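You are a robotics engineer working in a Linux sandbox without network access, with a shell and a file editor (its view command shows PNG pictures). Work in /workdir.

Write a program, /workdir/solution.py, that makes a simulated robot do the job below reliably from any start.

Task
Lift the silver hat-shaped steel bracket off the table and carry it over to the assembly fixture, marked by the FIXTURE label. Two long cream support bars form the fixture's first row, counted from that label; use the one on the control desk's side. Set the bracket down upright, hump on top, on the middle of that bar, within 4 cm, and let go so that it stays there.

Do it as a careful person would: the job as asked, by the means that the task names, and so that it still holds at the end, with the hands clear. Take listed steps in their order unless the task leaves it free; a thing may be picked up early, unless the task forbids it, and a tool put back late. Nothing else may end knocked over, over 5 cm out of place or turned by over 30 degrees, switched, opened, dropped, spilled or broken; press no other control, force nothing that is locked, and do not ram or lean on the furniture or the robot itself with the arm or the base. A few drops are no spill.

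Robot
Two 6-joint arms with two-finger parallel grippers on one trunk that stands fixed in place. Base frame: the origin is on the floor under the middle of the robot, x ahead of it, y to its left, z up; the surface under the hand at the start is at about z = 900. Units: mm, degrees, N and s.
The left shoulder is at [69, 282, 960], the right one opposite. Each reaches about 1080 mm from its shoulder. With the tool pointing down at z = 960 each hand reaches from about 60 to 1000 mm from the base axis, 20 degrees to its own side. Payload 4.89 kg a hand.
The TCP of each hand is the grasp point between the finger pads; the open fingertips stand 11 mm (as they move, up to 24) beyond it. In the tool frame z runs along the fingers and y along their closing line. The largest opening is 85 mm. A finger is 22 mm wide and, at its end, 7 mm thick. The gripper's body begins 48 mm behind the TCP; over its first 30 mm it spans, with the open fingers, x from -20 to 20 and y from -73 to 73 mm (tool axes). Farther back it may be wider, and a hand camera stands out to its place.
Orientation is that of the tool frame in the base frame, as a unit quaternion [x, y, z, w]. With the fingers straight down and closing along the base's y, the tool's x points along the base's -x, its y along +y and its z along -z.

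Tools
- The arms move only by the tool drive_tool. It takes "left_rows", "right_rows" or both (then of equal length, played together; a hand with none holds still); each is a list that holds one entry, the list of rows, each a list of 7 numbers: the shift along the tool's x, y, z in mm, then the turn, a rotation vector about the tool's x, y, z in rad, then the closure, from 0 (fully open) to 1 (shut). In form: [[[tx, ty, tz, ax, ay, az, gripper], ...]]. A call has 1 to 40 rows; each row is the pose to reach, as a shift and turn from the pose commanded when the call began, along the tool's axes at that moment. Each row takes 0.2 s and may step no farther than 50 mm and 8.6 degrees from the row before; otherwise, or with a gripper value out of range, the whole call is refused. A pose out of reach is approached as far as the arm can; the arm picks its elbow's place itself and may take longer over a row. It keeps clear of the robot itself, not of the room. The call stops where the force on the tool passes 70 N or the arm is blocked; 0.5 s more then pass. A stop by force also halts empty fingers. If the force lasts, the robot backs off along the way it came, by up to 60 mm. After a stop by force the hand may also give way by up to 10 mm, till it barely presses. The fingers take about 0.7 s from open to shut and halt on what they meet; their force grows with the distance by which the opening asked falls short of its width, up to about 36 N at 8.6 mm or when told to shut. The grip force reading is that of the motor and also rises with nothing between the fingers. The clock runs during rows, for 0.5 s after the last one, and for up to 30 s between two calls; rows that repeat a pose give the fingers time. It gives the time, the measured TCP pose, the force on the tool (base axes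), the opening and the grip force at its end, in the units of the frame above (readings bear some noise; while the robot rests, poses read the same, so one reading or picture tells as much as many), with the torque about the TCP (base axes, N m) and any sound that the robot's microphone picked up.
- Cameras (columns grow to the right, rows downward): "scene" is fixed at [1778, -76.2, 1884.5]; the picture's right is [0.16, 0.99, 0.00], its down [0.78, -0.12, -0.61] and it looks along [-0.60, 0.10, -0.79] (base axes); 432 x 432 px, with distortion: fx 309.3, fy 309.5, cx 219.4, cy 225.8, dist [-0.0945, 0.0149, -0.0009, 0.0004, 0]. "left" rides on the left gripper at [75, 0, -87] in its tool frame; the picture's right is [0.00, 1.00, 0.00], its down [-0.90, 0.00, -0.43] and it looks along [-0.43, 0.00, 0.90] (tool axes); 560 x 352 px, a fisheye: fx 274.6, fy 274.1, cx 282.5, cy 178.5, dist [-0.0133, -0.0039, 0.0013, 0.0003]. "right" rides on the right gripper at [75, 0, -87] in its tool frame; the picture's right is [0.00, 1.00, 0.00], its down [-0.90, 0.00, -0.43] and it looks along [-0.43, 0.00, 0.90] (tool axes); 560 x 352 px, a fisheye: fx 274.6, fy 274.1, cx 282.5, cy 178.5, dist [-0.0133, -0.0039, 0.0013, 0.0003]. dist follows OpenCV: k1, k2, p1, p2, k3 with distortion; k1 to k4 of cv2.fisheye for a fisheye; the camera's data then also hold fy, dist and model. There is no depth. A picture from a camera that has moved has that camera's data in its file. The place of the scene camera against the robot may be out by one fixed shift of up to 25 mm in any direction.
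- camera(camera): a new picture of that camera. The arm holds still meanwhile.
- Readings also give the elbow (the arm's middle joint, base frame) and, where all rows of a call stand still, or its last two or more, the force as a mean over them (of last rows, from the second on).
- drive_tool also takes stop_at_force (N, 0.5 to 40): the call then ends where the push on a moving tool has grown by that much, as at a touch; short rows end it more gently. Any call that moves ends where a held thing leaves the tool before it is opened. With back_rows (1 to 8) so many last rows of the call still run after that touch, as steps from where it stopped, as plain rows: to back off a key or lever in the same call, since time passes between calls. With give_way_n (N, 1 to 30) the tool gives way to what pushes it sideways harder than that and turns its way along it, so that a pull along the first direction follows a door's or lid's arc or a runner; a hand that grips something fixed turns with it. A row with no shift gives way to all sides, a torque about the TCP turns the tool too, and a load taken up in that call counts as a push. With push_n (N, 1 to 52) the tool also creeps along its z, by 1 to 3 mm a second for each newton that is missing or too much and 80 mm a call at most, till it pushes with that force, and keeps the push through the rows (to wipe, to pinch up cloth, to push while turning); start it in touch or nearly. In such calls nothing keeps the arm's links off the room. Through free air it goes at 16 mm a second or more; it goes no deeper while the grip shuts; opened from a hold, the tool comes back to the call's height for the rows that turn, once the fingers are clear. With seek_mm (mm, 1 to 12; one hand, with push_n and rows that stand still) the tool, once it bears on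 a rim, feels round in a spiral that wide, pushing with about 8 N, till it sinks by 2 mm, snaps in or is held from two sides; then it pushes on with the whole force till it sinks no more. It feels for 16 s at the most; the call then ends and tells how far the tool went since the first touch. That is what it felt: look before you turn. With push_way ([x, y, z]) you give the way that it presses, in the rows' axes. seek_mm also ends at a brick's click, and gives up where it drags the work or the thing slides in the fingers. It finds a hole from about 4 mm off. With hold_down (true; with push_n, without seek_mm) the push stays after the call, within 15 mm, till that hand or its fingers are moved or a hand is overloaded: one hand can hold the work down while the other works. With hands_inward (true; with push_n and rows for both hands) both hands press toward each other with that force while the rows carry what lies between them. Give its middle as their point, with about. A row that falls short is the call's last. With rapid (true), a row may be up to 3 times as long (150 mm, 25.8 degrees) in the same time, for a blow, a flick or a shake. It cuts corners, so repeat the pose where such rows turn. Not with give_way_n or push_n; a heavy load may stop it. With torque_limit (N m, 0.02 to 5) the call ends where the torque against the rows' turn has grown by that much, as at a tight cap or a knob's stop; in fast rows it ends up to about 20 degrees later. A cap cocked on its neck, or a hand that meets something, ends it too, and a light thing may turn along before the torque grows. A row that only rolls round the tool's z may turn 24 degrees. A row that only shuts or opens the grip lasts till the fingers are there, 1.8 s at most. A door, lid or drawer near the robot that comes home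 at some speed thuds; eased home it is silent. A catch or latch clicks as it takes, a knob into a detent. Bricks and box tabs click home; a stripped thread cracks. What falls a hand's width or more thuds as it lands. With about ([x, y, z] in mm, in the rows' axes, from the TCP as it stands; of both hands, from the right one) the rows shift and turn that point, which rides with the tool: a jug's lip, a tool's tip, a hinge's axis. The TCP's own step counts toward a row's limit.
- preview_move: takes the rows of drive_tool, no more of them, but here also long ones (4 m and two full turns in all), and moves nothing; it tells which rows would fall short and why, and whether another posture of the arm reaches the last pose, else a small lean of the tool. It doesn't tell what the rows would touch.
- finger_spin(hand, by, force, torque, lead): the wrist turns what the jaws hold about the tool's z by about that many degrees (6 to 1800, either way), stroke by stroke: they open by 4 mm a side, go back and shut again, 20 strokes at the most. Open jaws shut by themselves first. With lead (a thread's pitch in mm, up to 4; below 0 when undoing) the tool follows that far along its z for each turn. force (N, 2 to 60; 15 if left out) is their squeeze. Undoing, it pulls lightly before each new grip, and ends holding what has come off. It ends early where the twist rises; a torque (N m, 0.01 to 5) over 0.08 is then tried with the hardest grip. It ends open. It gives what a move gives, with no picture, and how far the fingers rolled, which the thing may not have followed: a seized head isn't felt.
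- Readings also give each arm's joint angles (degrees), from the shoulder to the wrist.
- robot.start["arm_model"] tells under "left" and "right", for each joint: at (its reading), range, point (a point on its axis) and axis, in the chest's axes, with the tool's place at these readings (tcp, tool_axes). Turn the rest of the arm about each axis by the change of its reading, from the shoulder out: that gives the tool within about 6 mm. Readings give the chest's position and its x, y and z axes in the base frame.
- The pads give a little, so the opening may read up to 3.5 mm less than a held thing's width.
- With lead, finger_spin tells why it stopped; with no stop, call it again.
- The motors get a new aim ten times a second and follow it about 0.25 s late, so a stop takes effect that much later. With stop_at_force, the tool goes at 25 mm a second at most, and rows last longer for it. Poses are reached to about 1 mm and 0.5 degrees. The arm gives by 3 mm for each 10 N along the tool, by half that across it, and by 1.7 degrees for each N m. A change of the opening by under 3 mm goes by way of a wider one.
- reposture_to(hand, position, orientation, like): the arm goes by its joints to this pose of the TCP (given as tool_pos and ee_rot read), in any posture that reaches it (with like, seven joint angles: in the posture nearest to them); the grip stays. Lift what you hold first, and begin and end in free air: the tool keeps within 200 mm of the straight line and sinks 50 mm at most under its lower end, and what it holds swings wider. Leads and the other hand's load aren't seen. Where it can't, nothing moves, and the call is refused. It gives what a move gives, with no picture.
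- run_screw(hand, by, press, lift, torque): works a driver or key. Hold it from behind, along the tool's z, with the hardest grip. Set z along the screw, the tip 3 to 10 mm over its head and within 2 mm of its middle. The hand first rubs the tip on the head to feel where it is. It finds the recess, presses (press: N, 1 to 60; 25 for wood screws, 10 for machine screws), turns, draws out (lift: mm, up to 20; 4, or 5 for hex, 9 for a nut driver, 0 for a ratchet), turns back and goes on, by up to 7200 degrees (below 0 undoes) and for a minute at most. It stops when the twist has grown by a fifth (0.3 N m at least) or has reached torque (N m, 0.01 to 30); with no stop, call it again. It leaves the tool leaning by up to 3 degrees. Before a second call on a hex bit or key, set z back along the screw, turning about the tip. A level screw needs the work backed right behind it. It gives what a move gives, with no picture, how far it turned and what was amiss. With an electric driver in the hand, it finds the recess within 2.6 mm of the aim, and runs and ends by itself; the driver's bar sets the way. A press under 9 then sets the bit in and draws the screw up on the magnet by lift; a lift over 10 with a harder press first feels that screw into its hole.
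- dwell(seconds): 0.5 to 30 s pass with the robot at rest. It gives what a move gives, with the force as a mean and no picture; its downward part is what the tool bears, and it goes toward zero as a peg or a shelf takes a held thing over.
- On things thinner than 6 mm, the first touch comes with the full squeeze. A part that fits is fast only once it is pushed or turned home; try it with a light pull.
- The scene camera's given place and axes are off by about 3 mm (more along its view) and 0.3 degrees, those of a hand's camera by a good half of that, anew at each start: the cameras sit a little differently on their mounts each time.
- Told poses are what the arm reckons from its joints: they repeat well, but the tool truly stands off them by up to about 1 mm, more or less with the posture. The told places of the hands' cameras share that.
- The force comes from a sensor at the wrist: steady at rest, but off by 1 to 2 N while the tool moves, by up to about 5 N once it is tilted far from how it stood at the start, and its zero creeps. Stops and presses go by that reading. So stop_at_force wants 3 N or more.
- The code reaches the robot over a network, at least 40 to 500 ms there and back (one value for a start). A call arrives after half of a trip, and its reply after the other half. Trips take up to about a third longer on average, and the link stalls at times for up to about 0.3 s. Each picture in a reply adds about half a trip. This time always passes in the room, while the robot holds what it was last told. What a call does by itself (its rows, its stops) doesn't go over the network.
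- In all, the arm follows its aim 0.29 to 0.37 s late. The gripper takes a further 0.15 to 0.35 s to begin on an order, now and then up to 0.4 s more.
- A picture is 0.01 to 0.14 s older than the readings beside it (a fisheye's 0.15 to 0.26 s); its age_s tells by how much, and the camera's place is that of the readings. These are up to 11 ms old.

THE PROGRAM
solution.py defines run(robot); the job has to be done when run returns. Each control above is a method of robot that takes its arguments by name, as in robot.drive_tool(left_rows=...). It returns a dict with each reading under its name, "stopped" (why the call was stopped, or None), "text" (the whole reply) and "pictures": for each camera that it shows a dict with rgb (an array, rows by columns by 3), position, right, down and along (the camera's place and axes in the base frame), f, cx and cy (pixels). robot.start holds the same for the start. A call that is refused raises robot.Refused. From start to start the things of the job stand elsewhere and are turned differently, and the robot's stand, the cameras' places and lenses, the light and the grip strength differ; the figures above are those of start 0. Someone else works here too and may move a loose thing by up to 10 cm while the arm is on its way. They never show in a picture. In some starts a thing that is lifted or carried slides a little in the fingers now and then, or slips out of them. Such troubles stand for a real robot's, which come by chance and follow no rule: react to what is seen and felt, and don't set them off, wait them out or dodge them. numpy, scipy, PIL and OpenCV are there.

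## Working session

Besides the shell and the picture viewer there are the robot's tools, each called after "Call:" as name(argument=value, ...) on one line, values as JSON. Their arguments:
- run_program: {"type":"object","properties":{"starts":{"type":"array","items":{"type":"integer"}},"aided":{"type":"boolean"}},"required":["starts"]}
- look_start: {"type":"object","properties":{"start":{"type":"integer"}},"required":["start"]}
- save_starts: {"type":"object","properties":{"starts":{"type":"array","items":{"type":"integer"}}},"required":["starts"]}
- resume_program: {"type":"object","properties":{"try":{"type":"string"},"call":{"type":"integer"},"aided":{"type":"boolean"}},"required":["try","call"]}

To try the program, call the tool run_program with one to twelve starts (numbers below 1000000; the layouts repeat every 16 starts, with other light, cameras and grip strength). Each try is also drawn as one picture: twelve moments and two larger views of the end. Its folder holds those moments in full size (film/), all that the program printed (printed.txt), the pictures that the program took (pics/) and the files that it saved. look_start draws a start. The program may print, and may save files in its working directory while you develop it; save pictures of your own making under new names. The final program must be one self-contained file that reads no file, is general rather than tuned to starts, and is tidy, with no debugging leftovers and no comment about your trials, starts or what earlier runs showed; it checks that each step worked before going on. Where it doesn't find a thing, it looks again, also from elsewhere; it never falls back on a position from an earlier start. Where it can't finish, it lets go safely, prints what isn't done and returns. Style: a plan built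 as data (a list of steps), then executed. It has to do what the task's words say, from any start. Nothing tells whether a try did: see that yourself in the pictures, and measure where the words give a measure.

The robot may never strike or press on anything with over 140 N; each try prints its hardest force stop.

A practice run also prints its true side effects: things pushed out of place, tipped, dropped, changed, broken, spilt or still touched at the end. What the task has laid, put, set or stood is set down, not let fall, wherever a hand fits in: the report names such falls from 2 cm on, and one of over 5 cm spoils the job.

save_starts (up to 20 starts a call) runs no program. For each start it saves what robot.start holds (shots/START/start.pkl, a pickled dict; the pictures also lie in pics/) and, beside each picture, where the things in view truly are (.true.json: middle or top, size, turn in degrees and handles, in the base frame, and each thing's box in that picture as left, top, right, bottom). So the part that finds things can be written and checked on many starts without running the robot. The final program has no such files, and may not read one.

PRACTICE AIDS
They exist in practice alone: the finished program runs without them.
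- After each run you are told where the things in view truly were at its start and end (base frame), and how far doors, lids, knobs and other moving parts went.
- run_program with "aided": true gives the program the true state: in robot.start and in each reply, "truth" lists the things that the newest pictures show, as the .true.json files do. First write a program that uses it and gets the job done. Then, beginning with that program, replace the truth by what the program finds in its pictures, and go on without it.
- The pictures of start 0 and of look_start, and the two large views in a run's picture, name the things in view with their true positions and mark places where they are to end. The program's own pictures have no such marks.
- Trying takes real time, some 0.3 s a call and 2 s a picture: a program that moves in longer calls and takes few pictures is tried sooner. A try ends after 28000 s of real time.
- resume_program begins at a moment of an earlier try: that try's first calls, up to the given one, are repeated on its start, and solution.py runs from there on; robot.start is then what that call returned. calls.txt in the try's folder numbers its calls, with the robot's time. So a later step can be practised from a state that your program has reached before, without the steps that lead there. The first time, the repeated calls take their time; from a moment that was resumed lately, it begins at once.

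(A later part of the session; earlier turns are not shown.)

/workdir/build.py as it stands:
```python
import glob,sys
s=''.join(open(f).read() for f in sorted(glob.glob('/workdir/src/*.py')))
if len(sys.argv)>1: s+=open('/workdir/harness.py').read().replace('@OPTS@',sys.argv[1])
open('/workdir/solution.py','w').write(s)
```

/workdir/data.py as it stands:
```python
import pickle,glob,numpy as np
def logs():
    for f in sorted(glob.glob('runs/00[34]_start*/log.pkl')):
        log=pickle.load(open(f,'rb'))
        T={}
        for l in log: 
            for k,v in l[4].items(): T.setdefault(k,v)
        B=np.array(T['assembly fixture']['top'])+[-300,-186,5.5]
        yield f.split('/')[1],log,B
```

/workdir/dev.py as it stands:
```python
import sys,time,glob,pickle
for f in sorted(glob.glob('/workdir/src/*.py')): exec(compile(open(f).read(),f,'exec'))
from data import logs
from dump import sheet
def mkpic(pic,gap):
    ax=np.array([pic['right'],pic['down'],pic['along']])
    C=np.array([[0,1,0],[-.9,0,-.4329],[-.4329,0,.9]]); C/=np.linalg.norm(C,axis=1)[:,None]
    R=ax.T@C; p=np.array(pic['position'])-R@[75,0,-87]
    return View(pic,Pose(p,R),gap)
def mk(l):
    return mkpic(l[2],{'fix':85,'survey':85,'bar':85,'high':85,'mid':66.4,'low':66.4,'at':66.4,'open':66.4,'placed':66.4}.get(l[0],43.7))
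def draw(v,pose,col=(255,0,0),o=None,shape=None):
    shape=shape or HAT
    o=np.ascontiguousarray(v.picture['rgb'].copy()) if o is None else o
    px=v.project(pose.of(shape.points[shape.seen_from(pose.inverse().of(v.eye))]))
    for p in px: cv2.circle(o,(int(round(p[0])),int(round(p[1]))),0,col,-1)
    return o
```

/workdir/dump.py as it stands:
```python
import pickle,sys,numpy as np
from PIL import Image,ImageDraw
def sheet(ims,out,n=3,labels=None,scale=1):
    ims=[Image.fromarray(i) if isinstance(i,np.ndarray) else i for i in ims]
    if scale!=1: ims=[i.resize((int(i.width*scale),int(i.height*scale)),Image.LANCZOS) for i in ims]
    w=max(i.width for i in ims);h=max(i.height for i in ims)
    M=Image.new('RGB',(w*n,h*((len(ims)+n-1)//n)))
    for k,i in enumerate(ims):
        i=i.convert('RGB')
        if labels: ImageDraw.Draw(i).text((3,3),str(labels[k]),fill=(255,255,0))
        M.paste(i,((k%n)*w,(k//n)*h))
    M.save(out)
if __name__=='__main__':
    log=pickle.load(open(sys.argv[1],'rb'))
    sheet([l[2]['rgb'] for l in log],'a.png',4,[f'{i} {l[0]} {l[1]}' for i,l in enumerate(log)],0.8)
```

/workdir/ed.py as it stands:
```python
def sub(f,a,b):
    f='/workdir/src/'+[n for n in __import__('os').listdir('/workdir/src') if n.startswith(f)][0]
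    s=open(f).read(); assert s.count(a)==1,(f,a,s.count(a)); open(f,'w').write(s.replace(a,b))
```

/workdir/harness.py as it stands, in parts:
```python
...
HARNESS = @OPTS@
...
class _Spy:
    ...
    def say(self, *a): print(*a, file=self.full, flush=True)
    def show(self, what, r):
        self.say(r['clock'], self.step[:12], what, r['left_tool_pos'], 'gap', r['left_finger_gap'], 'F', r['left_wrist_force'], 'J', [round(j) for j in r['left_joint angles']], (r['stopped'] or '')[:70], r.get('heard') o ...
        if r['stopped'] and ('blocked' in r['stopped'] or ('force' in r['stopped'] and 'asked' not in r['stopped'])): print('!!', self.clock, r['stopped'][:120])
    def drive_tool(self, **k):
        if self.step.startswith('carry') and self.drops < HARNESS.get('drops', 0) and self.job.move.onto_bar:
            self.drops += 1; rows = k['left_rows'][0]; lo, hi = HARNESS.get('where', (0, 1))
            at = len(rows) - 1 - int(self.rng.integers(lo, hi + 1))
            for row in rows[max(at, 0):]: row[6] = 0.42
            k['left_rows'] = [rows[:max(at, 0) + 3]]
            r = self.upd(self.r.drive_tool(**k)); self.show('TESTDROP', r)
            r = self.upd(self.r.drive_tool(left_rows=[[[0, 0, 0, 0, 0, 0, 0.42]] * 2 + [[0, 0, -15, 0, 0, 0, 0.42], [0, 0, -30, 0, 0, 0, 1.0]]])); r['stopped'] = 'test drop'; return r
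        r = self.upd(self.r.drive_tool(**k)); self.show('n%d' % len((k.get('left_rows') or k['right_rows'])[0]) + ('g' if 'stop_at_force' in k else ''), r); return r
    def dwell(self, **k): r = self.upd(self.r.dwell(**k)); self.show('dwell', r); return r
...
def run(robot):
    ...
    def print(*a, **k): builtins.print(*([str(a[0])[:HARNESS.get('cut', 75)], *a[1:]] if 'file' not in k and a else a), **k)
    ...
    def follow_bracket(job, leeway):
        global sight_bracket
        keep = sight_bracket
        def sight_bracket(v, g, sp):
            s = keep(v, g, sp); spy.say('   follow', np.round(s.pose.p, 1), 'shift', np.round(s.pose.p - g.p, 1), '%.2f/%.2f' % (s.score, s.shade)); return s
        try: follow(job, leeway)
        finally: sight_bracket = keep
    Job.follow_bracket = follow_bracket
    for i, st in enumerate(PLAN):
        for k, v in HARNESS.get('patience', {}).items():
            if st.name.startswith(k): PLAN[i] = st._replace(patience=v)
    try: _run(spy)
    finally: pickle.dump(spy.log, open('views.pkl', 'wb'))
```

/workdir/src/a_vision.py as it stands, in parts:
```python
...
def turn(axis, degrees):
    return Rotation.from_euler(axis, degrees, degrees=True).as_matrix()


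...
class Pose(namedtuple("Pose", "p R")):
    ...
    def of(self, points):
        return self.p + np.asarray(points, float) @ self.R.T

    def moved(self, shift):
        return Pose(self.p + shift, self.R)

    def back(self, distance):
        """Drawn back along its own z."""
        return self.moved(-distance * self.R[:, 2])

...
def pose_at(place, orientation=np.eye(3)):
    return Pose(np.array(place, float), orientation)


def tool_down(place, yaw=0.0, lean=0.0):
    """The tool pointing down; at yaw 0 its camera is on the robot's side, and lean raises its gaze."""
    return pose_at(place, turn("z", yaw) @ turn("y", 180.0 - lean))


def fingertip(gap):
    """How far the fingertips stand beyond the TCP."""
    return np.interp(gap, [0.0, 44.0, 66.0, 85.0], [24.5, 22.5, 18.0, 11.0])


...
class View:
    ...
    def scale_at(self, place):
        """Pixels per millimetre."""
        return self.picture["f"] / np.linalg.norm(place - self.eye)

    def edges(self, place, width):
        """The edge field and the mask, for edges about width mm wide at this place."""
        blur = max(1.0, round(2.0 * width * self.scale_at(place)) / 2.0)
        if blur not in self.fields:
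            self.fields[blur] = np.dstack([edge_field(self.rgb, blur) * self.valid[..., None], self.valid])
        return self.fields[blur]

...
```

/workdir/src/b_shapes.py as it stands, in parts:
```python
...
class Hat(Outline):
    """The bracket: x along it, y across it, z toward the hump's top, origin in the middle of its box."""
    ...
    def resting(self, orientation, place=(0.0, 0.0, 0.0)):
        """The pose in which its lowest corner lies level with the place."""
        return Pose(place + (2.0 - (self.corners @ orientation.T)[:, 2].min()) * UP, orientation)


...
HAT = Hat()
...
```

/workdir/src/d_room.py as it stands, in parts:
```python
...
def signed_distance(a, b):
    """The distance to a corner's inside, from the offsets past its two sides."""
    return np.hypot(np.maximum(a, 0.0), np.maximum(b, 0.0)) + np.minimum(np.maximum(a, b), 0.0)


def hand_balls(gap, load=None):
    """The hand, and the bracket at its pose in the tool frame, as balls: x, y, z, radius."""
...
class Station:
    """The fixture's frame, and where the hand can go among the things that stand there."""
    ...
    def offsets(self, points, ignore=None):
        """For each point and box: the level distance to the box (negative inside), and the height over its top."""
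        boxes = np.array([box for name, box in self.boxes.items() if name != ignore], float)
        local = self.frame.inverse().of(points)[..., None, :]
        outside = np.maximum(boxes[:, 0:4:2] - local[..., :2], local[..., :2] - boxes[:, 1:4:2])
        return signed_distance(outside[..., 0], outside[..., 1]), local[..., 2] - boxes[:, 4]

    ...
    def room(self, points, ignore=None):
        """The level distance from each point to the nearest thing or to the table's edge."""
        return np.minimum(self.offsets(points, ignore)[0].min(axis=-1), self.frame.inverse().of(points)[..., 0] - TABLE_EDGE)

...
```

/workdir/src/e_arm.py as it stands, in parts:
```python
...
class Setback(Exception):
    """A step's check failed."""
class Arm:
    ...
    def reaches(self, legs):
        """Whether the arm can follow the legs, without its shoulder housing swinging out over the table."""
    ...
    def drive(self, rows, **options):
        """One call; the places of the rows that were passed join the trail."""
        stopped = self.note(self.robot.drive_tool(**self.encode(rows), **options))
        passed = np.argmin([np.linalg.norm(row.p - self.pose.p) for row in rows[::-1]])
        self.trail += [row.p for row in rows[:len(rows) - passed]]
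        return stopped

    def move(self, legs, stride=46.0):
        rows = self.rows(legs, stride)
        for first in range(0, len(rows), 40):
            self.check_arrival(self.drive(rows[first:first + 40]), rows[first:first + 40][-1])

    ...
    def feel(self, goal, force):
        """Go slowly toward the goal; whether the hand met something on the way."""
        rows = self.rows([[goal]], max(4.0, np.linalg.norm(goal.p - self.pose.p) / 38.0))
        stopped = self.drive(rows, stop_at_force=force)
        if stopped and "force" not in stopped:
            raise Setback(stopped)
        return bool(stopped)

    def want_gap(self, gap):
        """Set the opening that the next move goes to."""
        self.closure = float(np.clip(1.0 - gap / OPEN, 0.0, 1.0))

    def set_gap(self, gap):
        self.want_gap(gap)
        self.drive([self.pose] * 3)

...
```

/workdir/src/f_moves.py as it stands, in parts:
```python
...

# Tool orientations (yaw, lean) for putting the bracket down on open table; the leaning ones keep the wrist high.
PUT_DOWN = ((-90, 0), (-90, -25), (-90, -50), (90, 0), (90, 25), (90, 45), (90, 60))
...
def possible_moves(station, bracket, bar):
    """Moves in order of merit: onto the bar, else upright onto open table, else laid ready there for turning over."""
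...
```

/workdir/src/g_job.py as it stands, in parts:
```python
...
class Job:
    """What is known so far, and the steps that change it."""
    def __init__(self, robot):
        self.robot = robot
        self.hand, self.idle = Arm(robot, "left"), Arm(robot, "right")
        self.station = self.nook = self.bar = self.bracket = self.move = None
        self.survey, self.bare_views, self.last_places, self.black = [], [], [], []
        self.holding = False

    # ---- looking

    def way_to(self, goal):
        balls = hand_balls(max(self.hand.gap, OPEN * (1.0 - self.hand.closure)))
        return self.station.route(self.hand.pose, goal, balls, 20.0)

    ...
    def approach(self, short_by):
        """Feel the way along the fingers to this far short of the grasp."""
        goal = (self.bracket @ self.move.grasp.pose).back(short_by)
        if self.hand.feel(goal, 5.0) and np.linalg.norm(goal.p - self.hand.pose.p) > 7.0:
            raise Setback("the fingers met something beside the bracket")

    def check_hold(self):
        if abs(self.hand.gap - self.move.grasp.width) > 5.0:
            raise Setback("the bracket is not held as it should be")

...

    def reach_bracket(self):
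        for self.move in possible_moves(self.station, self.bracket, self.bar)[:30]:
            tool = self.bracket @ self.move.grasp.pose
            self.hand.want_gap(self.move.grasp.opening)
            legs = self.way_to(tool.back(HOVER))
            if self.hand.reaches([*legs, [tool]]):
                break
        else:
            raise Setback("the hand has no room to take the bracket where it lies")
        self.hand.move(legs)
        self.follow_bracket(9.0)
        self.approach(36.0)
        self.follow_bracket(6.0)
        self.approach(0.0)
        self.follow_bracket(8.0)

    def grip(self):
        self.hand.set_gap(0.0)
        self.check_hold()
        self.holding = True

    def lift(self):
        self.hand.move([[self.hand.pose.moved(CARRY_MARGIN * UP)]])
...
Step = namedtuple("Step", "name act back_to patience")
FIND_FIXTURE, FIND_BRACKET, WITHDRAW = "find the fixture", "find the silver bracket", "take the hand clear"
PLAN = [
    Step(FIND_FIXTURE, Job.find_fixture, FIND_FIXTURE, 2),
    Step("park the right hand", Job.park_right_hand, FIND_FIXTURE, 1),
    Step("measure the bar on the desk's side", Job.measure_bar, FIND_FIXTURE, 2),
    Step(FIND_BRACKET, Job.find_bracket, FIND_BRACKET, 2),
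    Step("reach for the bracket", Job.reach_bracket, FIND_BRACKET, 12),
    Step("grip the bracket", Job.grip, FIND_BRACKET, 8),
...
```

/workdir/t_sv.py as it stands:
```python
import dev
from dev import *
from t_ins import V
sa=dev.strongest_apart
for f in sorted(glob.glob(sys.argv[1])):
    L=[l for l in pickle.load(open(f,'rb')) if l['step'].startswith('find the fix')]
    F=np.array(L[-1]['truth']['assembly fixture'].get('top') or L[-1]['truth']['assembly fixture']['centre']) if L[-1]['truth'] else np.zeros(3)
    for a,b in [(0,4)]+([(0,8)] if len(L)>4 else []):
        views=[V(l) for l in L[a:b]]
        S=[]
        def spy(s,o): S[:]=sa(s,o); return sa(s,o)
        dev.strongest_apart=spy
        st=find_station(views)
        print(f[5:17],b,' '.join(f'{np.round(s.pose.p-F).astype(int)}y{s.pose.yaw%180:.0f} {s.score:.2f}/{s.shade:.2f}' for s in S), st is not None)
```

```bash
cd /workdir && python - <<'E'
from ed import sub
sub('a','blur = max(1.0, round(2.0 * width * self.scale_at(place)) / 2.0)','blur = np.clip(round(2.0 * width * self.scale_at(place)) / 2.0, 1.0, 2.0)')
open('/workdir/src/f_moves.py','a').write('''

def possible_drags(station, bracket):
    """Shut fingertips on top of the bracket, each with a level shift that draws it toward open table; the best first."""
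    points, balls = bracket.of(HAT.points), hand_balls(0.0)
    gap_after = lambda shift: signed_distance(*station.offsets(points + shift)).min()
    gain = lambda shift: min(station.room(points + shift).min(), 40.0) - station.room(points).min()
    shifts = [length * turn("z", way)[:, 0] for way in range(0, 360, 15) for length in (40.0, 70.0, 100.0)]
    shifts = [shift for shift in shifts if gain(shift) > 8.0
              and min(gap_after(shift * share) for share in np.linspace(0.0, 1.0, 11)) > min(gap_after(0.0), 4.0) - 2.0]
    on_side = round(bracket.R[2, 1])
    touches = bracket.of([(x, on_side * Hat.WIDTH / 2.0, 0.0) for x in (-23.5, 23.5)] if on_side else [(0.0, 0.0, 10.3)])
    ranked = []
    for shift, touch, yaw, lean in product(sorted(shifts, key=gain)[-8:], touches, range(-200, 140, 20), (0, -12, 12, -24, 24)):
        tool = tool_down(touch, yaw, lean).back(fingertip(0.0))
        passed = [tool.back(way) for way in (30.0, 60.0)] + [tool.moved(shift * share) for share in np.linspace(0.0, 1.0, 5)]
        clearance = min(station.clearance(pose, balls) for pose in passed)
        if clearance > 3.0:
            ranked.append((gain(shift) + 2.0 * min(clearance, 15.0) - abs(lean) / 2.0 - abs(yaw + 45) / 30.0, (tool, shift)))
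    return [drag for _, drag in sorted(ranked, key=lambda pair: -pair[0])]
''')
sub('g','''        self.holding = False

    # ---- looking''','''        self.holding = self.hindered = False

    # ---- looking''')
sub('g','''> 7.0:
            raise Setback("the fingers met''','''> 7.0:
            self.hindered = True
            raise Setback("the fingers met''')
sub('g','''    def reach_bracket(self):
''','''    def make_room(self):
        """Where the hand has no room to take the bracket, press a fingertip on it and draw it out."""
        moves = possible_moves(self.station, self.bracket, self.bar)
        if moves and moves[0].grasp.cost < CRAMPED and not self.hindered:
            return
        self.hindered = False
        self.hand.want_gap(2.0)
        for tool, shift in possible_drags(self.station, self.bracket)[:20]:
            legs = self.way_to(tool.back(60.0))
            if self.hand.reaches([*legs, [tool], [tool.moved(shift)]]):
                self.hand.move(legs)
                if self.hand.feel(tool.back(-10.0), 4.0):
                    self.hand.wipe(shift, 8.0)
                self.last_places = [self.bracket.p + shift]
                raise Setback("the bracket first had to be drawn out of a tight place")

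    def reach_bracket(self):
''')
sub('g','''        self.hand.set_gap(0.0)
        self.check_hold()
        self.holding = True
''','''        self.hand.set_gap(0.0)
        self.hindered = True
        self.check_hold()
        self.holding, self.hindered = True, False
''')
sub('g','''    Step("reach for the bracket",''','''    Step("see that the hand has room", Job.make_room, FIND_BRACKET, 10),
    Step("reach for the bracket",''')
sub('f','''# Tool orientations (yaw, lean)''','''# A grasp that costs more than this leaves the hand no room to spare.
CRAMPED = 130.0
# Tool orientations (yaw, lean)''')
sub('e','''    def want_gap(self, gap):''','''    def wipe(self, shift, force):
        """Shift the hand while it presses down, giving way to whatever it meets."""
        rows = [self.pose] * 3 + self.rows([[self.pose.moved(shift)]], 7.0)
        self.drive(rows, push_n=force, push_way=(-self.pose.R[2]).tolist(), give_way_n=1.5 * force)

    def want_gap(self, gap):''')
E
cat > t_dr.py <<'E'
from dev import *
st=Station(np.array([720,-56,975.]),0); bar=pose_at((720,-56,975.5),turn('x',-4.5)@turn('z',90))
rng=np.random.default_rng(0)
def solve(b,depth=0):
    ms=possible_moves(st,b,bar)
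    if ms and ms[0].grasp.cost<CRAMPED: return depth
    if depth>3: return 'loop'
    d=possible_drags(st,b)
    if not d: return 'cramped' if ms else 'none'
    return solve(b.moved(d[0][1]),depth+1)
t=time.time(); print(solve(HAT.resting(turn('z',46)@turn('x',180),st.frame.of((-157,-57,0)))),time.time()-t)
for roll in (0,180,90):
    res=[]; bad=[]
    while len(res)<60:
        b=HAT.resting(turn('z',rng.uniform(0,360))@turn('x',roll),st.frame.of((rng.uniform(-190,50),rng.uniform(-200,220),0)))
        if signed_distance(*st.offsets(b.of(HAT.points))).min()<0: continue
        res.append(solve(b))
        if isinstance(res[-1],str): bad.append((*np.round(b.p-st.frame.p)[:2].astype(int).tolist(),round(b.yaw),res[-1]))
    print(roll,Counter(res),bad)
E
time python t_dr.py
```

```text
1 0.4997217655181885
0 Counter({0: 57, 1: 2, 'cramped': 1}) [(-89, -188, 108, 'cramped')]
180 Counter({0: 55, 1: 5}) []
90 Counter({0: 43, 1: 12, 'none': 2, 'cramped': 2, 2: 1}) [(-75, -145, 64, 'none'), (-8, -54, -50, 'none'), (-66, -43, 1, 'cramped'), (-127, -169, 147, 'cramped')]
real	0m26.259s
user	0m26.062s
sys	0m0.111s
```

```bash
cd /workdir && python - <<'E'
s=open('harness.py').read()
s=s.replace("    for i, st in enumerate(PLAN):\n","    globals().update(HARNESS.get('set', {}))\n    for i, st in enumerate(PLAN):\n")
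s=s.replace("('g' if 'stop_at_force' in k else '')","('g' if 'stop_at_force' in k else 'WIPE' if 'push_n' in k else '')")
s=s.replace("if r['stopped'] and ('blocked'","if 'WIPE' in what: self.say(r['text'][:600])\n        if r['stopped'] and ('blocked'")
open('harness.py','w').write(s)
E
python build.py "dict(loud=1,cut=48,drops=4,where=(0,5),seed=1,set=dict(CRAMPED=5.0),patience={'find the silver':0,'reach':4})"
```

```text
(no output)
```

Call:
run_program(starts=[16,17,19], aided=true)

```text
start 16: the program crashed; ended at 6 s after 6 calls; force stops 0; side effects: none; picture: runs/015_start16/film.png
truly, at the start (base frame, mm): silver hat bracket middle [400.0, 250.0, 911.0], turned 5.0 degrees; assembly fixture top [1070.0, 180.0, 970.0], turned -90.0 degrees; black hat bracket middle [360.0, -37.0, 911.0], turned -90.0 degrees; fixture clamp switch middle [533.0, -290.0, 988.0], turned to 0.0 degrees (shut 0.0, open 90.0); front left clamp arm middle [770.0, 542.0, 1136.0], turned to 115.0 degrees (shut 0.0, open 115.0); main switch middle [625.0, -290.0, 988.0], turned to 90.0 degrees (shut 0.0, open 90.0); front right clamp arm middle [770.0, -182.0, 1136.0], turned to 115.0 degrees (shut 0.0, open 115.0); gun test button middle [533.0, -390.0, 983.0], slid to -0.0 (shut 0.0, open 4.0)
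truly, at the end (base frame, mm): silver hat bracket middle [400.0, 250.0, 911.0], turned 5.0 degrees; assembly fixture top [1070.0, 180.0, 970.0], turned -90.0 degrees; fixture clamp switch middle [533.0, -290.0, 988.0], turned to 0.0 degrees (shut 0.0, open 90.0); black hat bracket middle [360.0, -37.0, 911.0], turned -90.0 degrees; gun test button middle [533.0, -390.0, 983.0], slid to -0.0 (shut 0.0, open 4.0); main switch middle [625.0, -290.0, 988.0], turned to 90.0 degrees (shut 0.0, open 90.0); reset button middle [533.0, -490.0, 983.0], slid to -0.0 (shut 0.0, open 4.0); far clamp switch middle [625.0, -390.0, 988.0], turned to 90.0 degrees (shut 0.0, open 90.0)
truly, parts that move: fixture clamp switch turns from 0 (shut) to 90 (open) degrees: 0 at the start, 0 to 0 on the way, 0 at the end; front left clamp arm turns from 0 (shut) to 115 (open) degrees: 115 at the start, 115 to 115 on the way, 115 at the end; main switch turns from 0 (shut) to 90 (open) degrees: 90 at the start, 90 to 90 on the way, 90 at the end; front right clamp arm turns from 0 (shut) to 115 (open) degrees: 115 at the start, 115 to 115 on the way, 115 at the end; gun test button slides from 0 (shut) to 4 (open) mm: -0 at the start, -0 to -0 on the way, -0 at the end; far clamp switch turns from 0 (shut) to 90 (open) degrees: 90 at the start, 90 to 90 on the way, 90 at the end; emergency stop button slides from 0 (shut) to 8 (open) mm: 0 at the start, 0 to 0 on the way, 0 at the end; reset button slides from 0 (shut) to 4 (open) mm: -0 at the start, -0 to -0 on the way, -0 at the end
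Traceback (most recent call last):
  File "solution.py", line 1146, in run
    try: _run(spy)
         ~~~~^^^^^
  File "solution.py", line 1061, in run
    reason = attempt(robot, step.act, job)
  File "solution.py", line 1123, in attempt
    reason = plain(rb, act, job); spy.say('==', spy.step, '->', reason, 'cpu %.1f' % (_time.process_time() - t0))
  File "solution.py", line 1049, in attempt
    act(job)
    ~~~^^^^^
  File "solution.py", line 892, in find_fixture
    self.station, self.survey = find_station(views), views[-2:]
                                ~~~~~~~~~~~~^^^^^^^
  File "solution.py", line 425, in find_station
    bars = find_bars(views, Grid((850, 100), (350, 520)))
  File "solution.py", line 384, in find_bars
    pose, score = BAR_TOP.fit(views, guess, (3, 3, 2, 0, 0, 2))
                  ~~~~~~~~~~~^^^^^^^^^^^^^^^^^^^^^^^^^^^^^^^^^^
  File "solution.py", line 263, in fit
    best = np.argmax(self.support(views, places, turns, width))
                     ~~~~~~~~~~~~^^^^^^^^^^^^^^^^^^^^^^^^^^^^^
  File "solution.py", line 246, in support
    cos2, sin2, valid = np.moveaxis(sample(view.edges(places[0], width), pixels), -1, 0)
                                           ~~~~~~~~~~^^^^^^^^^^^^^^^^^^
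  File "solution.py", line 140, in edges
    self.fields[blur] = np.dstack([edge_field(self.rgb, blur) * self.valid[..., None], self.valid])
                                   ~~~~~~~~~~^^^^^^^^^^^^^^^^
  File "solution.py", line 92, in edge_field
    gx, gy = (cv2.Sobel(channel, cv2.CV_32F, *d, scale=0.125) for d in ((1, 0), (0, 1)))
    ^^^^^^
  File "solution.py", line 92, in <genexpr>
    gx, gy = (cv2.Sobel(channel, cv2.CV_32F, *d, scale=0.125) for d in ((1, 0), (0, 1)))
              ~~~~~~~~~^^^^^^^^^^^^^^^^^^^^^^^^^^^^^^^^^^^^^^
cv2.error: OpenCV(4.12.0) /io/opencv/modules/imgproc/src/filter.simd.hpp:3096: error: (-213:The function/feature is not implemented) Unsupported combination of buffer format (=6), and destination format (=5) in function 'getLinearColumnFilter'

start 17: the program crashed; ended at 6 s after 6 calls; force stops 0; side effects: none; picture: runs/015_start17/film.png
truly, at the start (base frame, mm): silver hat bracket middle [297.0, 197.0, 911.0], turned -76.0 degrees; assembly fixture top [1070.0, 180.0, 970.0], turned -90.0 degrees; black hat bracket middle [360.0, -60.0, 911.0], turned -90.0 degrees; fixture clamp switch middle [533.0, -290.0, 988.0], turned to 0.0 degrees (shut 0.0, open 90.0); front right clamp arm middle [770.0, -182.0, 1136.0], turned to 115.0 degrees (shut 0.0, open 115.0); main switch middle [625.0, -290.0, 988.0], turned to 90.0 degrees (shut 0.0, open 90.0)
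truly, at the end (base frame, mm): silver hat bracket middle [297.0, 197.0, 911.0], turned -76.0 degrees; assembly fixture top [1070.0, 180.0, 970.0], turned -90.0 degrees; fixture clamp switch middle [533.0, -290.0, 988.0], turned to 0.0 degrees (shut 0.0, open 90.0); black hat bracket middle [360.0, -60.0, 911.0], turned -90.0 degrees; gun test button middle [533.0, -390.0, 983.0], slid to -0.0 (shut 0.0, open 4.0); main switch middle [625.0, -290.0, 988.0], turned to 90.0 degrees (shut 0.0, open 90.0); reset button middle [533.0, -490.0, 983.0], slid to -0.0 (shut 0.0, open 4.0); far clamp switch middle [625.0, -390.0, 988.0], turned to 90.0 degrees (shut 0.0, open 90.0)
truly, parts that move: fixture clamp switch turns from 0 (shut) to 90 (open) degrees: 0 at the start, 0 to 0 on the way, 0 at the end; front right clamp arm turns from 0 (shut) to 115 (open) degrees: 115 at the start, 115 to 115 on the way, 115 at the end; main switch turns from 0 (shut) to 90 (open) degrees: 90 at the start, 90 to 90 on the way, 90 at the end; gun test button slides from 0 (shut) to 4 (open) mm: -0 at the start, -0 to -0 on the way, -0 at the end; far clamp switch turns from 0 (shut) to 90 (open) degrees: 90 at the start, 90 to 90 on the way, 90 at the end; front left clamp arm turns from 0 (shut) to 115 (open) degrees: 115 at the start, 115 to 115 on the way, 115 at the end; emergency stop button slides from 0 (shut) to 8 (open) mm: 0 at the start, 0 to 0 on the way, 0 at the end; reset button slides from 0 (shut) to 4 (open) mm: -0 at the start, -0 to -0 on the way, -0 at the end
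Traceback (most recent call last):
  File "solution.py", line 1146, in run
    try: _run(spy)
         ~~~~^^^^^
  File "solution.py", line 1061, in run
    reason = attempt(robot, step.act, job)
  File "solution.py", line 1123, in attempt
    reason = plain(rb, act, job); spy.say('==', spy.step, '->', reason, 'cpu %.1f' % (_time.process_time() - t0))
  File "solution.py", line 1049, in attempt
    act(job)
    ~~~^^^^^
  File "solution.py", line 892, in find_fixture
    self.station, self.survey = find_station(views), views[-2:]
                                ~~~~~~~~~~~~^^^^^^^
  File "solution.py", line 425, in find_station
    bars = find_bars(views, Grid((850, 100), (350, 520)))
  File "solution.py", line 384, in find_bars
    pose, score = BAR_TOP.fit(views, guess, (3, 3, 2, 0, 0, 2))
                  ~~~~~~~~~~~^^^^^^^^^^^^^^^^^^^^^^^^^^^^^^^^^^
  File "solution.py", line 263, in fit
    best = np.argmax(self.support(views, places, turns, width))
                     ~~~~~~~~~~~~^^^^^^^^^^^^^^^^^^^^^^^^^^^^^
  File "solution.py", line 246, in support
    cos2, sin2, valid = np.moveaxis(sample(view.edges(places[0], width), pixels), -1, 0)
                                           ~~~~~~~~~~^^^^^^^^^^^^^^^^^^
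  File "solution.py", line 140, in edges
    self.fields[blur] = np.dstack([edge_field(self.rgb, blur) * self.valid[..., None], self.valid])
                                   ~~~~~~~~~~^^^^^^^^^^^^^^^^
  File "solution.py", line 92, in edge_field
    gx, gy = (cv2.Sobel(channel, cv2.CV_32F, *d, scale=0.125) for d in ((1, 0), (0, 1)))
    ^^^^^^
  File "solution.py", line 92, in <genexpr>
    gx, gy = (cv2.Sobel(channel, cv2.CV_32F, *d, scale=0.125) for d in ((1, 0), (0, 1)))
              ~~~~~~~~~^^^^^^^^^^^^^^^^^^^^^^^^^^^^^^^^^^^^^^
cv2.error: OpenCV(4.12.0) /io/opencv/modules/imgproc/src/filter.simd.hpp:3096: error: (-213:The function/feature is not implemented) Unsupported combination of buffer format (=6), and destination format (=5) in function 'getLinearColumnFilter'

start 19: the program crashed; ended at 6 s after 6 calls; force stops 0; side effects: none; picture: runs/015_start19/film.png
truly, at the start (base frame, mm): silver hat bracket middle [303.0, -37.0, 911.0], turned -115.0 degrees; assembly fixture top [1020.0, 130.0, 970.0], turned -90.0 degrees; front right clamp arm middle [720.0, -233.0, 1136.0], turned to 115.0 degrees (shut 0.0, open 115.0); fixture clamp switch middle [483.0, -340.0, 988.0], turned to 0.0 degrees (shut 0.0, open 90.0); main switch middle [575.0, -340.0, 988.0], turned to 90.0 degrees (shut 0.0, open 90.0); gun test button middle [483.0, -440.0, 983.0], slid to -0.0 (shut 0.0, open 4.0); far clamp switch middle [575.0, -440.0, 988.0], turned to 90.0 degrees (shut 0.0, open 90.0); black hat bracket middle [310.0, -237.0, 911.0], turned -90.0 degrees; emergency stop button middle [575.0, -540.0, 1001.0], slid to 0.0 (shut 0.0, open 8.0); reset button middle [483.0, -540.0, 983.0], slid to -0.0 (shut 0.0, open 4.0); air valve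 lever middle [530.0, -641.0, 1069.0], turned to 90.0 degrees (shut 0.0, open 90.0); front left clamp arm middle [720.0, 492.0, 1136.0], turned to 115.0 degrees (shut 0.0, open 115.0)
truly, at the end (base frame, mm): silver hat bracket middle [303.0, -37.0, 911.0], turned -115.0 degrees; assembly fixture top [1020.0, 130.0, 970.0], turned -90.0 degrees; black hat bracket middle [310.0, -237.0, 911.0], turned -90.0 degrees; fixture clamp switch middle [483.0, -340.0, 988.0], turned to 0.0 degrees (shut 0.0, open 90.0); gun test button middle [483.0, -440.0, 983.0], slid to -0.0 (shut 0.0, open 4.0); main switch middle [575.0, -340.0, 988.0], turned to 90.0 degrees (shut 0.0, open 90.0); front right clamp arm middle [720.0, -233.0, 1136.0], turned to 115.0 degrees (shut 0.0, open 115.0); far clamp switch middle [575.0, -440.0, 988.0], turned to 90.0 degrees (shut 0.0, open 90.0)
truly, parts that move: front right clamp arm turns from 0 (shut) to 115 (open) degrees: 115 at the start, 115 to 115 on the way, 115 at the end; fixture clamp switch turns from 0 (shut) to 90 (open) degrees: 0 at the start, 0 to 0 on the way, 0 at the end; main switch turns from 0 (shut) to 90 (open) degrees: 90 at the start, 90 to 90 on the way, 90 at the end; gun test button slides from 0 (shut) to 4 (open) mm: -0 at the start, -0 to -0 on the way, -0 at the end; far clamp switch turns from 0 (shut) to 90 (open) degrees: 90 at the start, 90 to 90 on the way, 90 at the end; emergency stop button slides from 0 (shut) to 8 (open) mm: 0 at the start, 0 to 0 on the way, 0 at the end; reset button slides from 0 (shut) to 4 (open) mm: -0 at the start, -0 to -0 on the way, -0 at the end; air valve lever turns from 0 (shut) to 90 (open) degrees: 90 at the start, 90 to 90 on the way, 90 at the end
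Traceback (most recent call last):
  File "solution.py", line 1146, in run
    try: _run(spy)
         ~~~~^^^^^
  File "solution.py", line 1061, in run
    reason = attempt(robot, step.act, job)
  File "solution.py", line 1123, in attempt
    reason = plain(rb, act, job); spy.say('==', spy.step, '->', reason, 'cpu %.1f' % (_time.process_time() - t0))
  File "solution.py", line 1049, in attempt
    act(job)
    ~~~^^^^^
  File "solution.py", line 892, in find_fixture
    self.station, self.survey = find_station(views), views[-2:]
                                ~~~~~~~~~~~~^^^^^^^
  File "solution.py", line 425, in find_station
    bars = find_bars(views, Grid((850, 100), (350, 520)))
  File "solution.py", line 384, in find_bars
    pose, score = BAR_TOP.fit(views, guess, (3, 3, 2, 0, 0, 2))
                  ~~~~~~~~~~~^^^^^^^^^^^^^^^^^^^^^^^^^^^^^^^^^^
  File "solution.py", line 263, in fit
    best = np.argmax(self.support(views, places, turns, width))
                     ~~~~~~~~~~~~^^^^^^^^^^^^^^^^^^^^^^^^^^^^^
  File "solution.py", line 246, in support
    cos2, sin2, valid = np.moveaxis(sample(view.edges(places[0], width), pixels), -1, 0)
                                           ~~~~~~~~~~^^^^^^^^^^^^^^^^^^
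  File "solution.py", line 140, in edges
    self.fields[blur] = np.dstack([edge_field(self.rgb, blur) * self.valid[..., None], self.valid])
                                   ~~~~~~~~~~^^^^^^^^^^^^^^^^
  File "solution.py", line 92, in edge_field
    gx, gy = (cv2.Sobel(channel, cv2.CV_32F, *d, scale=0.125) for d in ((1, 0), (0, 1)))
    ^^^^^^
  File "solution.py", line 92, in <genexpr>
    gx, gy = (cv2.Sobel(channel, cv2.CV_32F, *d, scale=0.125) for d in ((1, 0), (0, 1)))
              ~~~~~~~~~^^^^^^^^^^^^^^^^^^^^^^^^^^^^^^^^^^^^^^
cv2.error: OpenCV(4.12.0) /io/opencv/modules/imgproc/src/filter.simd.hpp:3096: error: (-213:The function/feature is not implemented) Unsupported combination of buffer format (=6), and destination format (=5) in function 'getLinearColumnFilter'
```

```bash
cd /workdir && python - <<'E'
from ed import sub
sub('a','blur = np.clip(round(2.0 * width * self.scale_at(place)) / 2.0, 1.0, 2.0)','blur = min(2.0, max(1.0, round(2.0 * width * self.scale_at(place)) / 2.0))')
E
python t_sv.py 'runs/014_start2[0-2]/views.pkl' | cut -c1-200; python build.py "dict(loud=1,cut=48,drops=4,where=(0,5),seed=1,set=dict(CRAMPED=5.0),patience={'find the silver':0,'reach':4})"
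```

```text
014_start20/ 4 [-299 -187    5]y90 0.84/1.70 [-302  184    8]y90 0.84/1.85 [ 34 183  10]y89 0.57/2.26 True
014_start21/ 4 [-297  187    5]y90 0.83/1.78 [-298 -186    5]y90 0.81/1.63 [ 39 186  10]y89 0.51/2.13 True
014_start22/ 4 [-301 -186    6]y90 0.83/1.61 [-300  184    6]y89 0.81/1.98 [ 34 181   8]y87 0.55/2.27 True
```

Call:
run_program(starts=[16,17,19], aided=true)

```text
start 16: the program ran to its end; ended at 429 s after 246 calls; force stops 0; side effects: none; picture: runs/016_start16/film.png
truly, at the start (base frame, mm): silver hat bracket middle [400.0, 250.0, 911.0], turned 5.0 degrees; assembly fixture top [1070.0, 180.0, 970.0], turned -90.0 degrees; black hat bracket middle [360.0, -37.0, 911.0], turned -90.0 degrees; fixture clamp switch middle [533.0, -290.0, 988.0], turned to 0.0 degrees (shut 0.0, open 90.0); front left clamp arm middle [770.0, 542.0, 1136.0], turned to 115.0 degrees (shut 0.0, open 115.0); main switch middle [625.0, -290.0, 988.0], turned to 90.0 degrees (shut 0.0, open 90.0); front right clamp arm middle [770.0, -182.0, 1136.0], turned to 115.0 degrees (shut 0.0, open 115.0); gun test button middle [533.0, -390.0, 983.0], slid to -0.0 (shut 0.0, open 4.0)
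truly, at the end (base frame, mm): silver hat bracket middle [769.0, -6.0, 987.0], turned 90.0 degrees; assembly fixture top [1070.0, 180.0, 970.0], turned -90.0 degrees; black hat bracket middle [360.0, -37.0, 911.0], turned -90.0 degrees; front right clamp arm middle [770.0, -182.0, 1136.0], turned to 115.0 degrees (shut 0.0, open 115.0)
truly, parts that move: fixture clamp switch turns from 0 (shut) to 90 (open) degrees: 0 at the start, 0 to 0 on the way, 0 at the end; front left clamp arm turns from 0 (shut) to 115 (open) degrees: 115 at the start, 115 to 115 on the way, 115 at the end; main switch turns from 0 (shut) to 90 (open) degrees: 90 at the start, 90 to 90 on the way, 90 at the end; front right clamp arm turns from 0 (shut) to 115 (open) degrees: 115 at the start, 115 to 115 on the way, 115 at the end; gun test button slides from 0 (shut) to 4 (open) mm: -0 at the start, -0 to -0 on the way, -0 at the end; far clamp switch turns from 0 (shut) to 90 (open) degrees: 90 at the start, 90 to 90 on the way, 90 at the end; emergency stop button slides from 0 (shut) to 8 (open) mm: 0 at the start, 0 to 0 on the way, 0 at the end; reset button slides from 0 (shut) to 4 (open) mm: -0 at the start, -0 to -0 on the way, -0 at the end
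@ [-370  255   11] y5 t0 e2 t0
carry the bracket: test drop
@ [-14  14  64] y2 t49 e2 t49
check that it stays on the middle of the bar: th
@ [-391  162   11] y89 t0 e2 t0
carry the bracket: test drop
@ [-92  16  20] y-90 t147 e2 t146
see that the hand has room: the bracket first ha
@ [-97  25  12] y97 t180 e2 t180
check that it stays on the middle of the bar: th
@ [-389  166   12] y90 t180 e2 t180
check that it stays on the middle of the bar: th
@ [-389  159   11] y91 t0 e1 t0
carry the bracket: test drop
@ [-71 124  11] y90 t0 e1 t0
see that the hand has room: the bracket first ha
@ [-90 157  11] y90 t0 e1 t0
carry the bracket: test drop
@ [ 1  9 84] y88 t5 e2 t4
The bracket stands upright on the bar, 1 mm from
Done.

start 17: the program ran to its end; ended at 358 s after 207 calls; force stops 0; side effects: none; picture: runs/016_start17/film.png
truly, at the start (base frame, mm): silver hat bracket middle [297.0, 197.0, 911.0], turned -76.0 degrees; assembly fixture top [1070.0, 180.0, 970.0], turned -90.0 degrees; black hat bracket middle [360.0, -60.0, 911.0], turned -90.0 degrees; fixture clamp switch middle [533.0, -290.0, 988.0], turned to 0.0 degrees (shut 0.0, open 90.0); front right clamp arm middle [770.0, -182.0, 1136.0], turned to 115.0 degrees (shut 0.0, open 115.0); main switch middle [625.0, -290.0, 988.0], turned to 90.0 degrees (shut 0.0, open 90.0)
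truly, at the end (base frame, mm): silver hat bracket middle [769.0, -5.0, 987.0], turned -91.0 degrees; assembly fixture top [1070.0, 180.0, 970.0], turned -90.0 degrees; black hat bracket middle [360.0, -60.0, 911.0], turned -90.0 degrees; front right clamp arm middle [770.0, -182.0, 1136.0], turned to 115.0 degrees (shut 0.0, open 115.0)
truly, parts that move: fixture clamp switch turns from 0 (shut) to 90 (open) degrees: 0 at the start, 0 to 0 on the way, 0 at the end; front right clamp arm turns from 0 (shut) to 115 (open) degrees: 115 at the start, 115 to 115 on the way, 115 at the end; main switch turns from 0 (shut) to 90 (open) degrees: 90 at the start, 90 to 90 on the way, 90 at the end; gun test button slides from 0 (shut) to 4 (open) mm: -0 at the start, -0 to -0 on the way, -0 at the end; far clamp switch turns from 0 (shut) to 90 (open) degrees: 90 at the start, 90 to 90 on the way, 90 at the end; front left clamp arm turns from 0 (shut) to 115 (open) degrees: 115 at the start, 115 to 115 on the way, 115 at the end; emergency stop button slides from 0 (shut) to 8 (open) mm: 0 at the start, 0 to 0 on the way, 0 at the end; reset button slides from 0 (shut) to 4 (open) mm: -0 at the start, -0 to -0 on the way, -0 at the end
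@ [-472  203   11] y104 t0 e2 t0
carry the bracket: test drop
@ [-105   96   12] y54 t180 e2 t180
see that the hand has room: the bracket first ha
@ [-105  163   12] y54 t180 e2 t180
reach for the bracket: the bracket is no longer 
@ [-169  147   12] y55 t180 e2 t180
check that it stays on the middle of the bar: th
@ [-389  156   12] y90 t180 e2 t180
check that it stays on the middle of the bar: th
@ [-387  153   11] y94 t0 e1 t0
carry the bracket: test drop
@ [-88 115  11] y98 t0 e2 t0
carry the bracket: test drop
@ [-86 115  11] y95 t0 e2 t0
carry the bracket: test drop
@ [ 1 10 87] y88 t5 e2 t4
The bracket stands upright on the bar, 1 mm from
Done.

start 19: the program ran to its end; ended at 292 s after 146 calls; force stops 0; side effects: none; picture: runs/016_start19/film.png
truly, at the start (base frame, mm): silver hat bracket middle [303.0, -37.0, 911.0], turned -115.0 degrees; assembly fixture top [1020.0, 130.0, 970.0], turned -90.0 degrees; front right clamp arm middle [720.0, -233.0, 1136.0], turned to 115.0 degrees (shut 0.0, open 115.0); fixture clamp switch middle [483.0, -340.0, 988.0], turned to 0.0 degrees (shut 0.0, open 90.0); main switch middle [575.0, -340.0, 988.0], turned to 90.0 degrees (shut 0.0, open 90.0); gun test button middle [483.0, -440.0, 983.0], slid to -0.0 (shut 0.0, open 4.0); far clamp switch middle [575.0, -440.0, 988.0], turned to 90.0 degrees (shut 0.0, open 90.0); black hat bracket middle [310.0, -237.0, 911.0], turned -90.0 degrees; emergency stop button middle [575.0, -540.0, 1001.0], slid to 0.0 (shut 0.0, open 8.0); reset button middle [483.0, -540.0, 983.0], slid to -0.0 (shut 0.0, open 4.0); air valve lever middle [530.0, -641.0, 1069.0], turned to 90.0 degrees (shut 0.0, open 90.0); front left clamp arm middle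 [720.0, 492.0, 1136.0], turned to 115.0 degrees (shut 0.0, open 115.0)
truly, at the end (base frame, mm): silver hat bracket middle [719.0, -53.0, 987.0], turned -90.0 degrees; assembly fixture top [1020.0, 130.0, 970.0], turned -90.0 degrees; front right clamp arm middle [720.0, -233.0, 1136.0], turned to 115.0 degrees (shut 0.0, open 115.0); black hat bracket middle [310.0, -237.0, 911.0], turned -90.0 degrees
truly, parts that move: front right clamp arm turns from 0 (shut) to 115 (open) degrees: 115 at the start, 115 to 115 on the way, 115 at the end; fixture clamp switch turns from 0 (shut) to 90 (open) degrees: 0 at the start, 0 to 0 on the way, 0 at the end; main switch turns from 0 (shut) to 90 (open) degrees: 90 at the start, 90 to 90 on the way, 90 at the end; gun test button slides from 0 (shut) to 4 (open) mm: -0 at the start, -0 to -0 on the way, -0 at the end; far clamp switch turns from 0 (shut) to 90 (open) degrees: 90 at the start, 90 to 90 on the way, 90 at the end; emergency stop button slides from 0 (shut) to 8 (open) mm: 0 at the start, 0 to 0 on the way, 0 at the end; reset button slides from 0 (shut) to 4 (open) mm: -0 at the start, -0 to -0 on the way, -0 at the end; air valve lever turns from 0 (shut) to 90 (open) degrees: 90 at the start, 90 to 90 on the way, 90 at the end
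@ [-414   15   11] y65 t0 e5 t0
reach for the bracket: the bracket is no longer 
@ [-426  101   11] y64 t0 e3 t0
carry the bracket: test drop
@ [ 2  7 87] y-90 t5 e3 t4
carry the bracket: test drop
@ [ 1 14 88] y90 t5 e4 t4
carry the bracket: test drop
@ [ 0 19 89] y91 t3 e5 t4
carry the bracket: test drop
@ [-1 24 88] y-89 t4 e4 t4
The bracket stands upright on the bar, 0 mm from
Done.
```

```bash
cd /workdir && for s in 16 17; do grep -A3 -B2 WIPE runs/016_start$s/full.txt | cut -c1-250; done; grep -h "^move" runs/016_start16/full.txt | cut -c1-200
```

```text
179.4 see that the n11 [708.5, 21.2, 1014.6] gap 2.9 F [0.1, 0.7, 0.1] J [22, 47, 0, 40, 76, 93, -17]   B [679.0, 10.0, 921.0] -90.0 146
183.3 see that the n18g [700.4, 28.5, 963.3] gap 0.0 F [0.3, 0.6, 0.5] J [22, 45, 0, 51, 84, 93, -17] stopped in row 16 (left hand): the force on the tool changed by as muc  B [676.0, 13.0, 921.0] -90.0 149
187.8 see that the n18WIPE [701.7, 126.9, 925.9] gap 1.4 F [1.6, -4.0, 7.8] J [15, 39, 0, 68, 96, 95, -24]   B [673.0, 19.0, 911.0] -83.0 180
clock: 187.8
left_tool_pos: [701.7, 126.9, 925.9]
left_ee_rot: [0.339, 0.936, 0.033, -0.096]
--
324.6 see that the n12 [698.8, 117.4, 1006.2] gap 2.9 F [-0.3, 0.2, 0.1] J [14, 30, 0, 72, 102, 90, -26]   B [699.0, 119.0, 911.0] -90.0 0
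328.9 see that the n18g [698.5, 117.6, 946.2] gap 0.0 F [-0.3, 0.3, -0.2] J [14, 32, 0, 78, 110, 90, -25] stopped in row 18 (left hand): the force on the tool changed by as muc  B [699.0, 119.0, 911.0] -90.0 0
331.6 see that the n9WIPE [679.0, 151.1, 946.0] gap 0.0 F [1.3, -3.2, 8.2] J [12, 28, 0, 85, 113, 90, -28]   B [680.0, 152.0, 911.0] -90.0 0
clock: 331.6
left_tool_pos: [679.0, 151.1, 946.0]
left_ee_rot: [0.34, 0.941, -0.002, 0.003]
77.1 see that the n14 [663.2, 89.1, 985.9] gap 1.6 F [-0.1, 0.0, 0.0] J [18, 28, 0, 78, 106, 90, -22]   B [665.0, 90.0, 911.0] -126.0 180
81.5 see that the n18g [663.5, 89.0, 926.5] gap 1.6 F [-0.1, -0.1, 0.9] J [18, 31, 0, 83, 113, 90, -22] stopped in row 18 (left hand): the force on the tool changed by as muc  B [665.0, 90.0, 911.0] -126.0 180
85.2 see that the n14WIPE [663.0, 157.3, 926.2] gap 0.0 F [0.6, -3.5, 7.6] J [12, 27, 0, 89, 116, 90, -28]   B [664.0, 158.0, 911.0] -126.0 180
clock: 85.2
left_tool_pos: [663.0, 157.3, 926.2]
left_ee_rot: [0.342, 0.94, -0.003, 0.0]
move True [ 0.  0. 15.] [ 0.  0. -1.] (44.0, 66.0, np.float64(0.0)) [ 769.   -4. 1001.] [-0.   -0.08 -1.  ]
move False [-17.  -0.  13.] [-0.87 -0.   -0.5 ] (44.0, 66.0, np.float64(43.62358400842317)) [380. 175. 928.] [-0.    0.77 -0.64]
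move True [ 0.  0. 15.] [-0.  0. -1.] (44.0, 66.0, np.float64(2.84591215417198e-07)) [ 769.   -4. 1001.] [-0.   -0.08 -1.  ]
move False [ 30.   0. -21.] [-0.26 -0.    0.97] (44.0, 66.0, np.float64(104.71641137062433)) [380. 179. 945.] [-0. -0. -1.]
move False [-30.  -0. -11.] [0.87 0.   0.5 ] (44.0, 66.0, np.float64(26.90127944162891)) [380. 131. 966.] [ 0.    0.87 -0.5 ]
move True [ 0.  0. 15.] [-0.  0. -1.] (44.0, 66.0, np.float64(0.0)) [ 769.   -4. 1001.] [-0.   -0.08 -1.  ]
move True [ 0.  0. 15.] [ 0.  0. -1.] (44.0, 66.0, np.float64(0.0)) [ 769.   -4. 1001.] [-0.   -0.08 -1.  ]
move True [ 0.  0. 15.] [-0. -0. -1.] (44.0, 66.0, np.float64(1.6284441732414798)) [ 769.   -4. 1001.] [-0.   -0.08 -1.  ]
```

```bash
cd /workdir && python build.py "dict(loud=1,cut=44,drops=7,where=(2,4),seed=2,patience={'find the silver':0,'reach':5,'check':30})"
```

```text
(no output)
```

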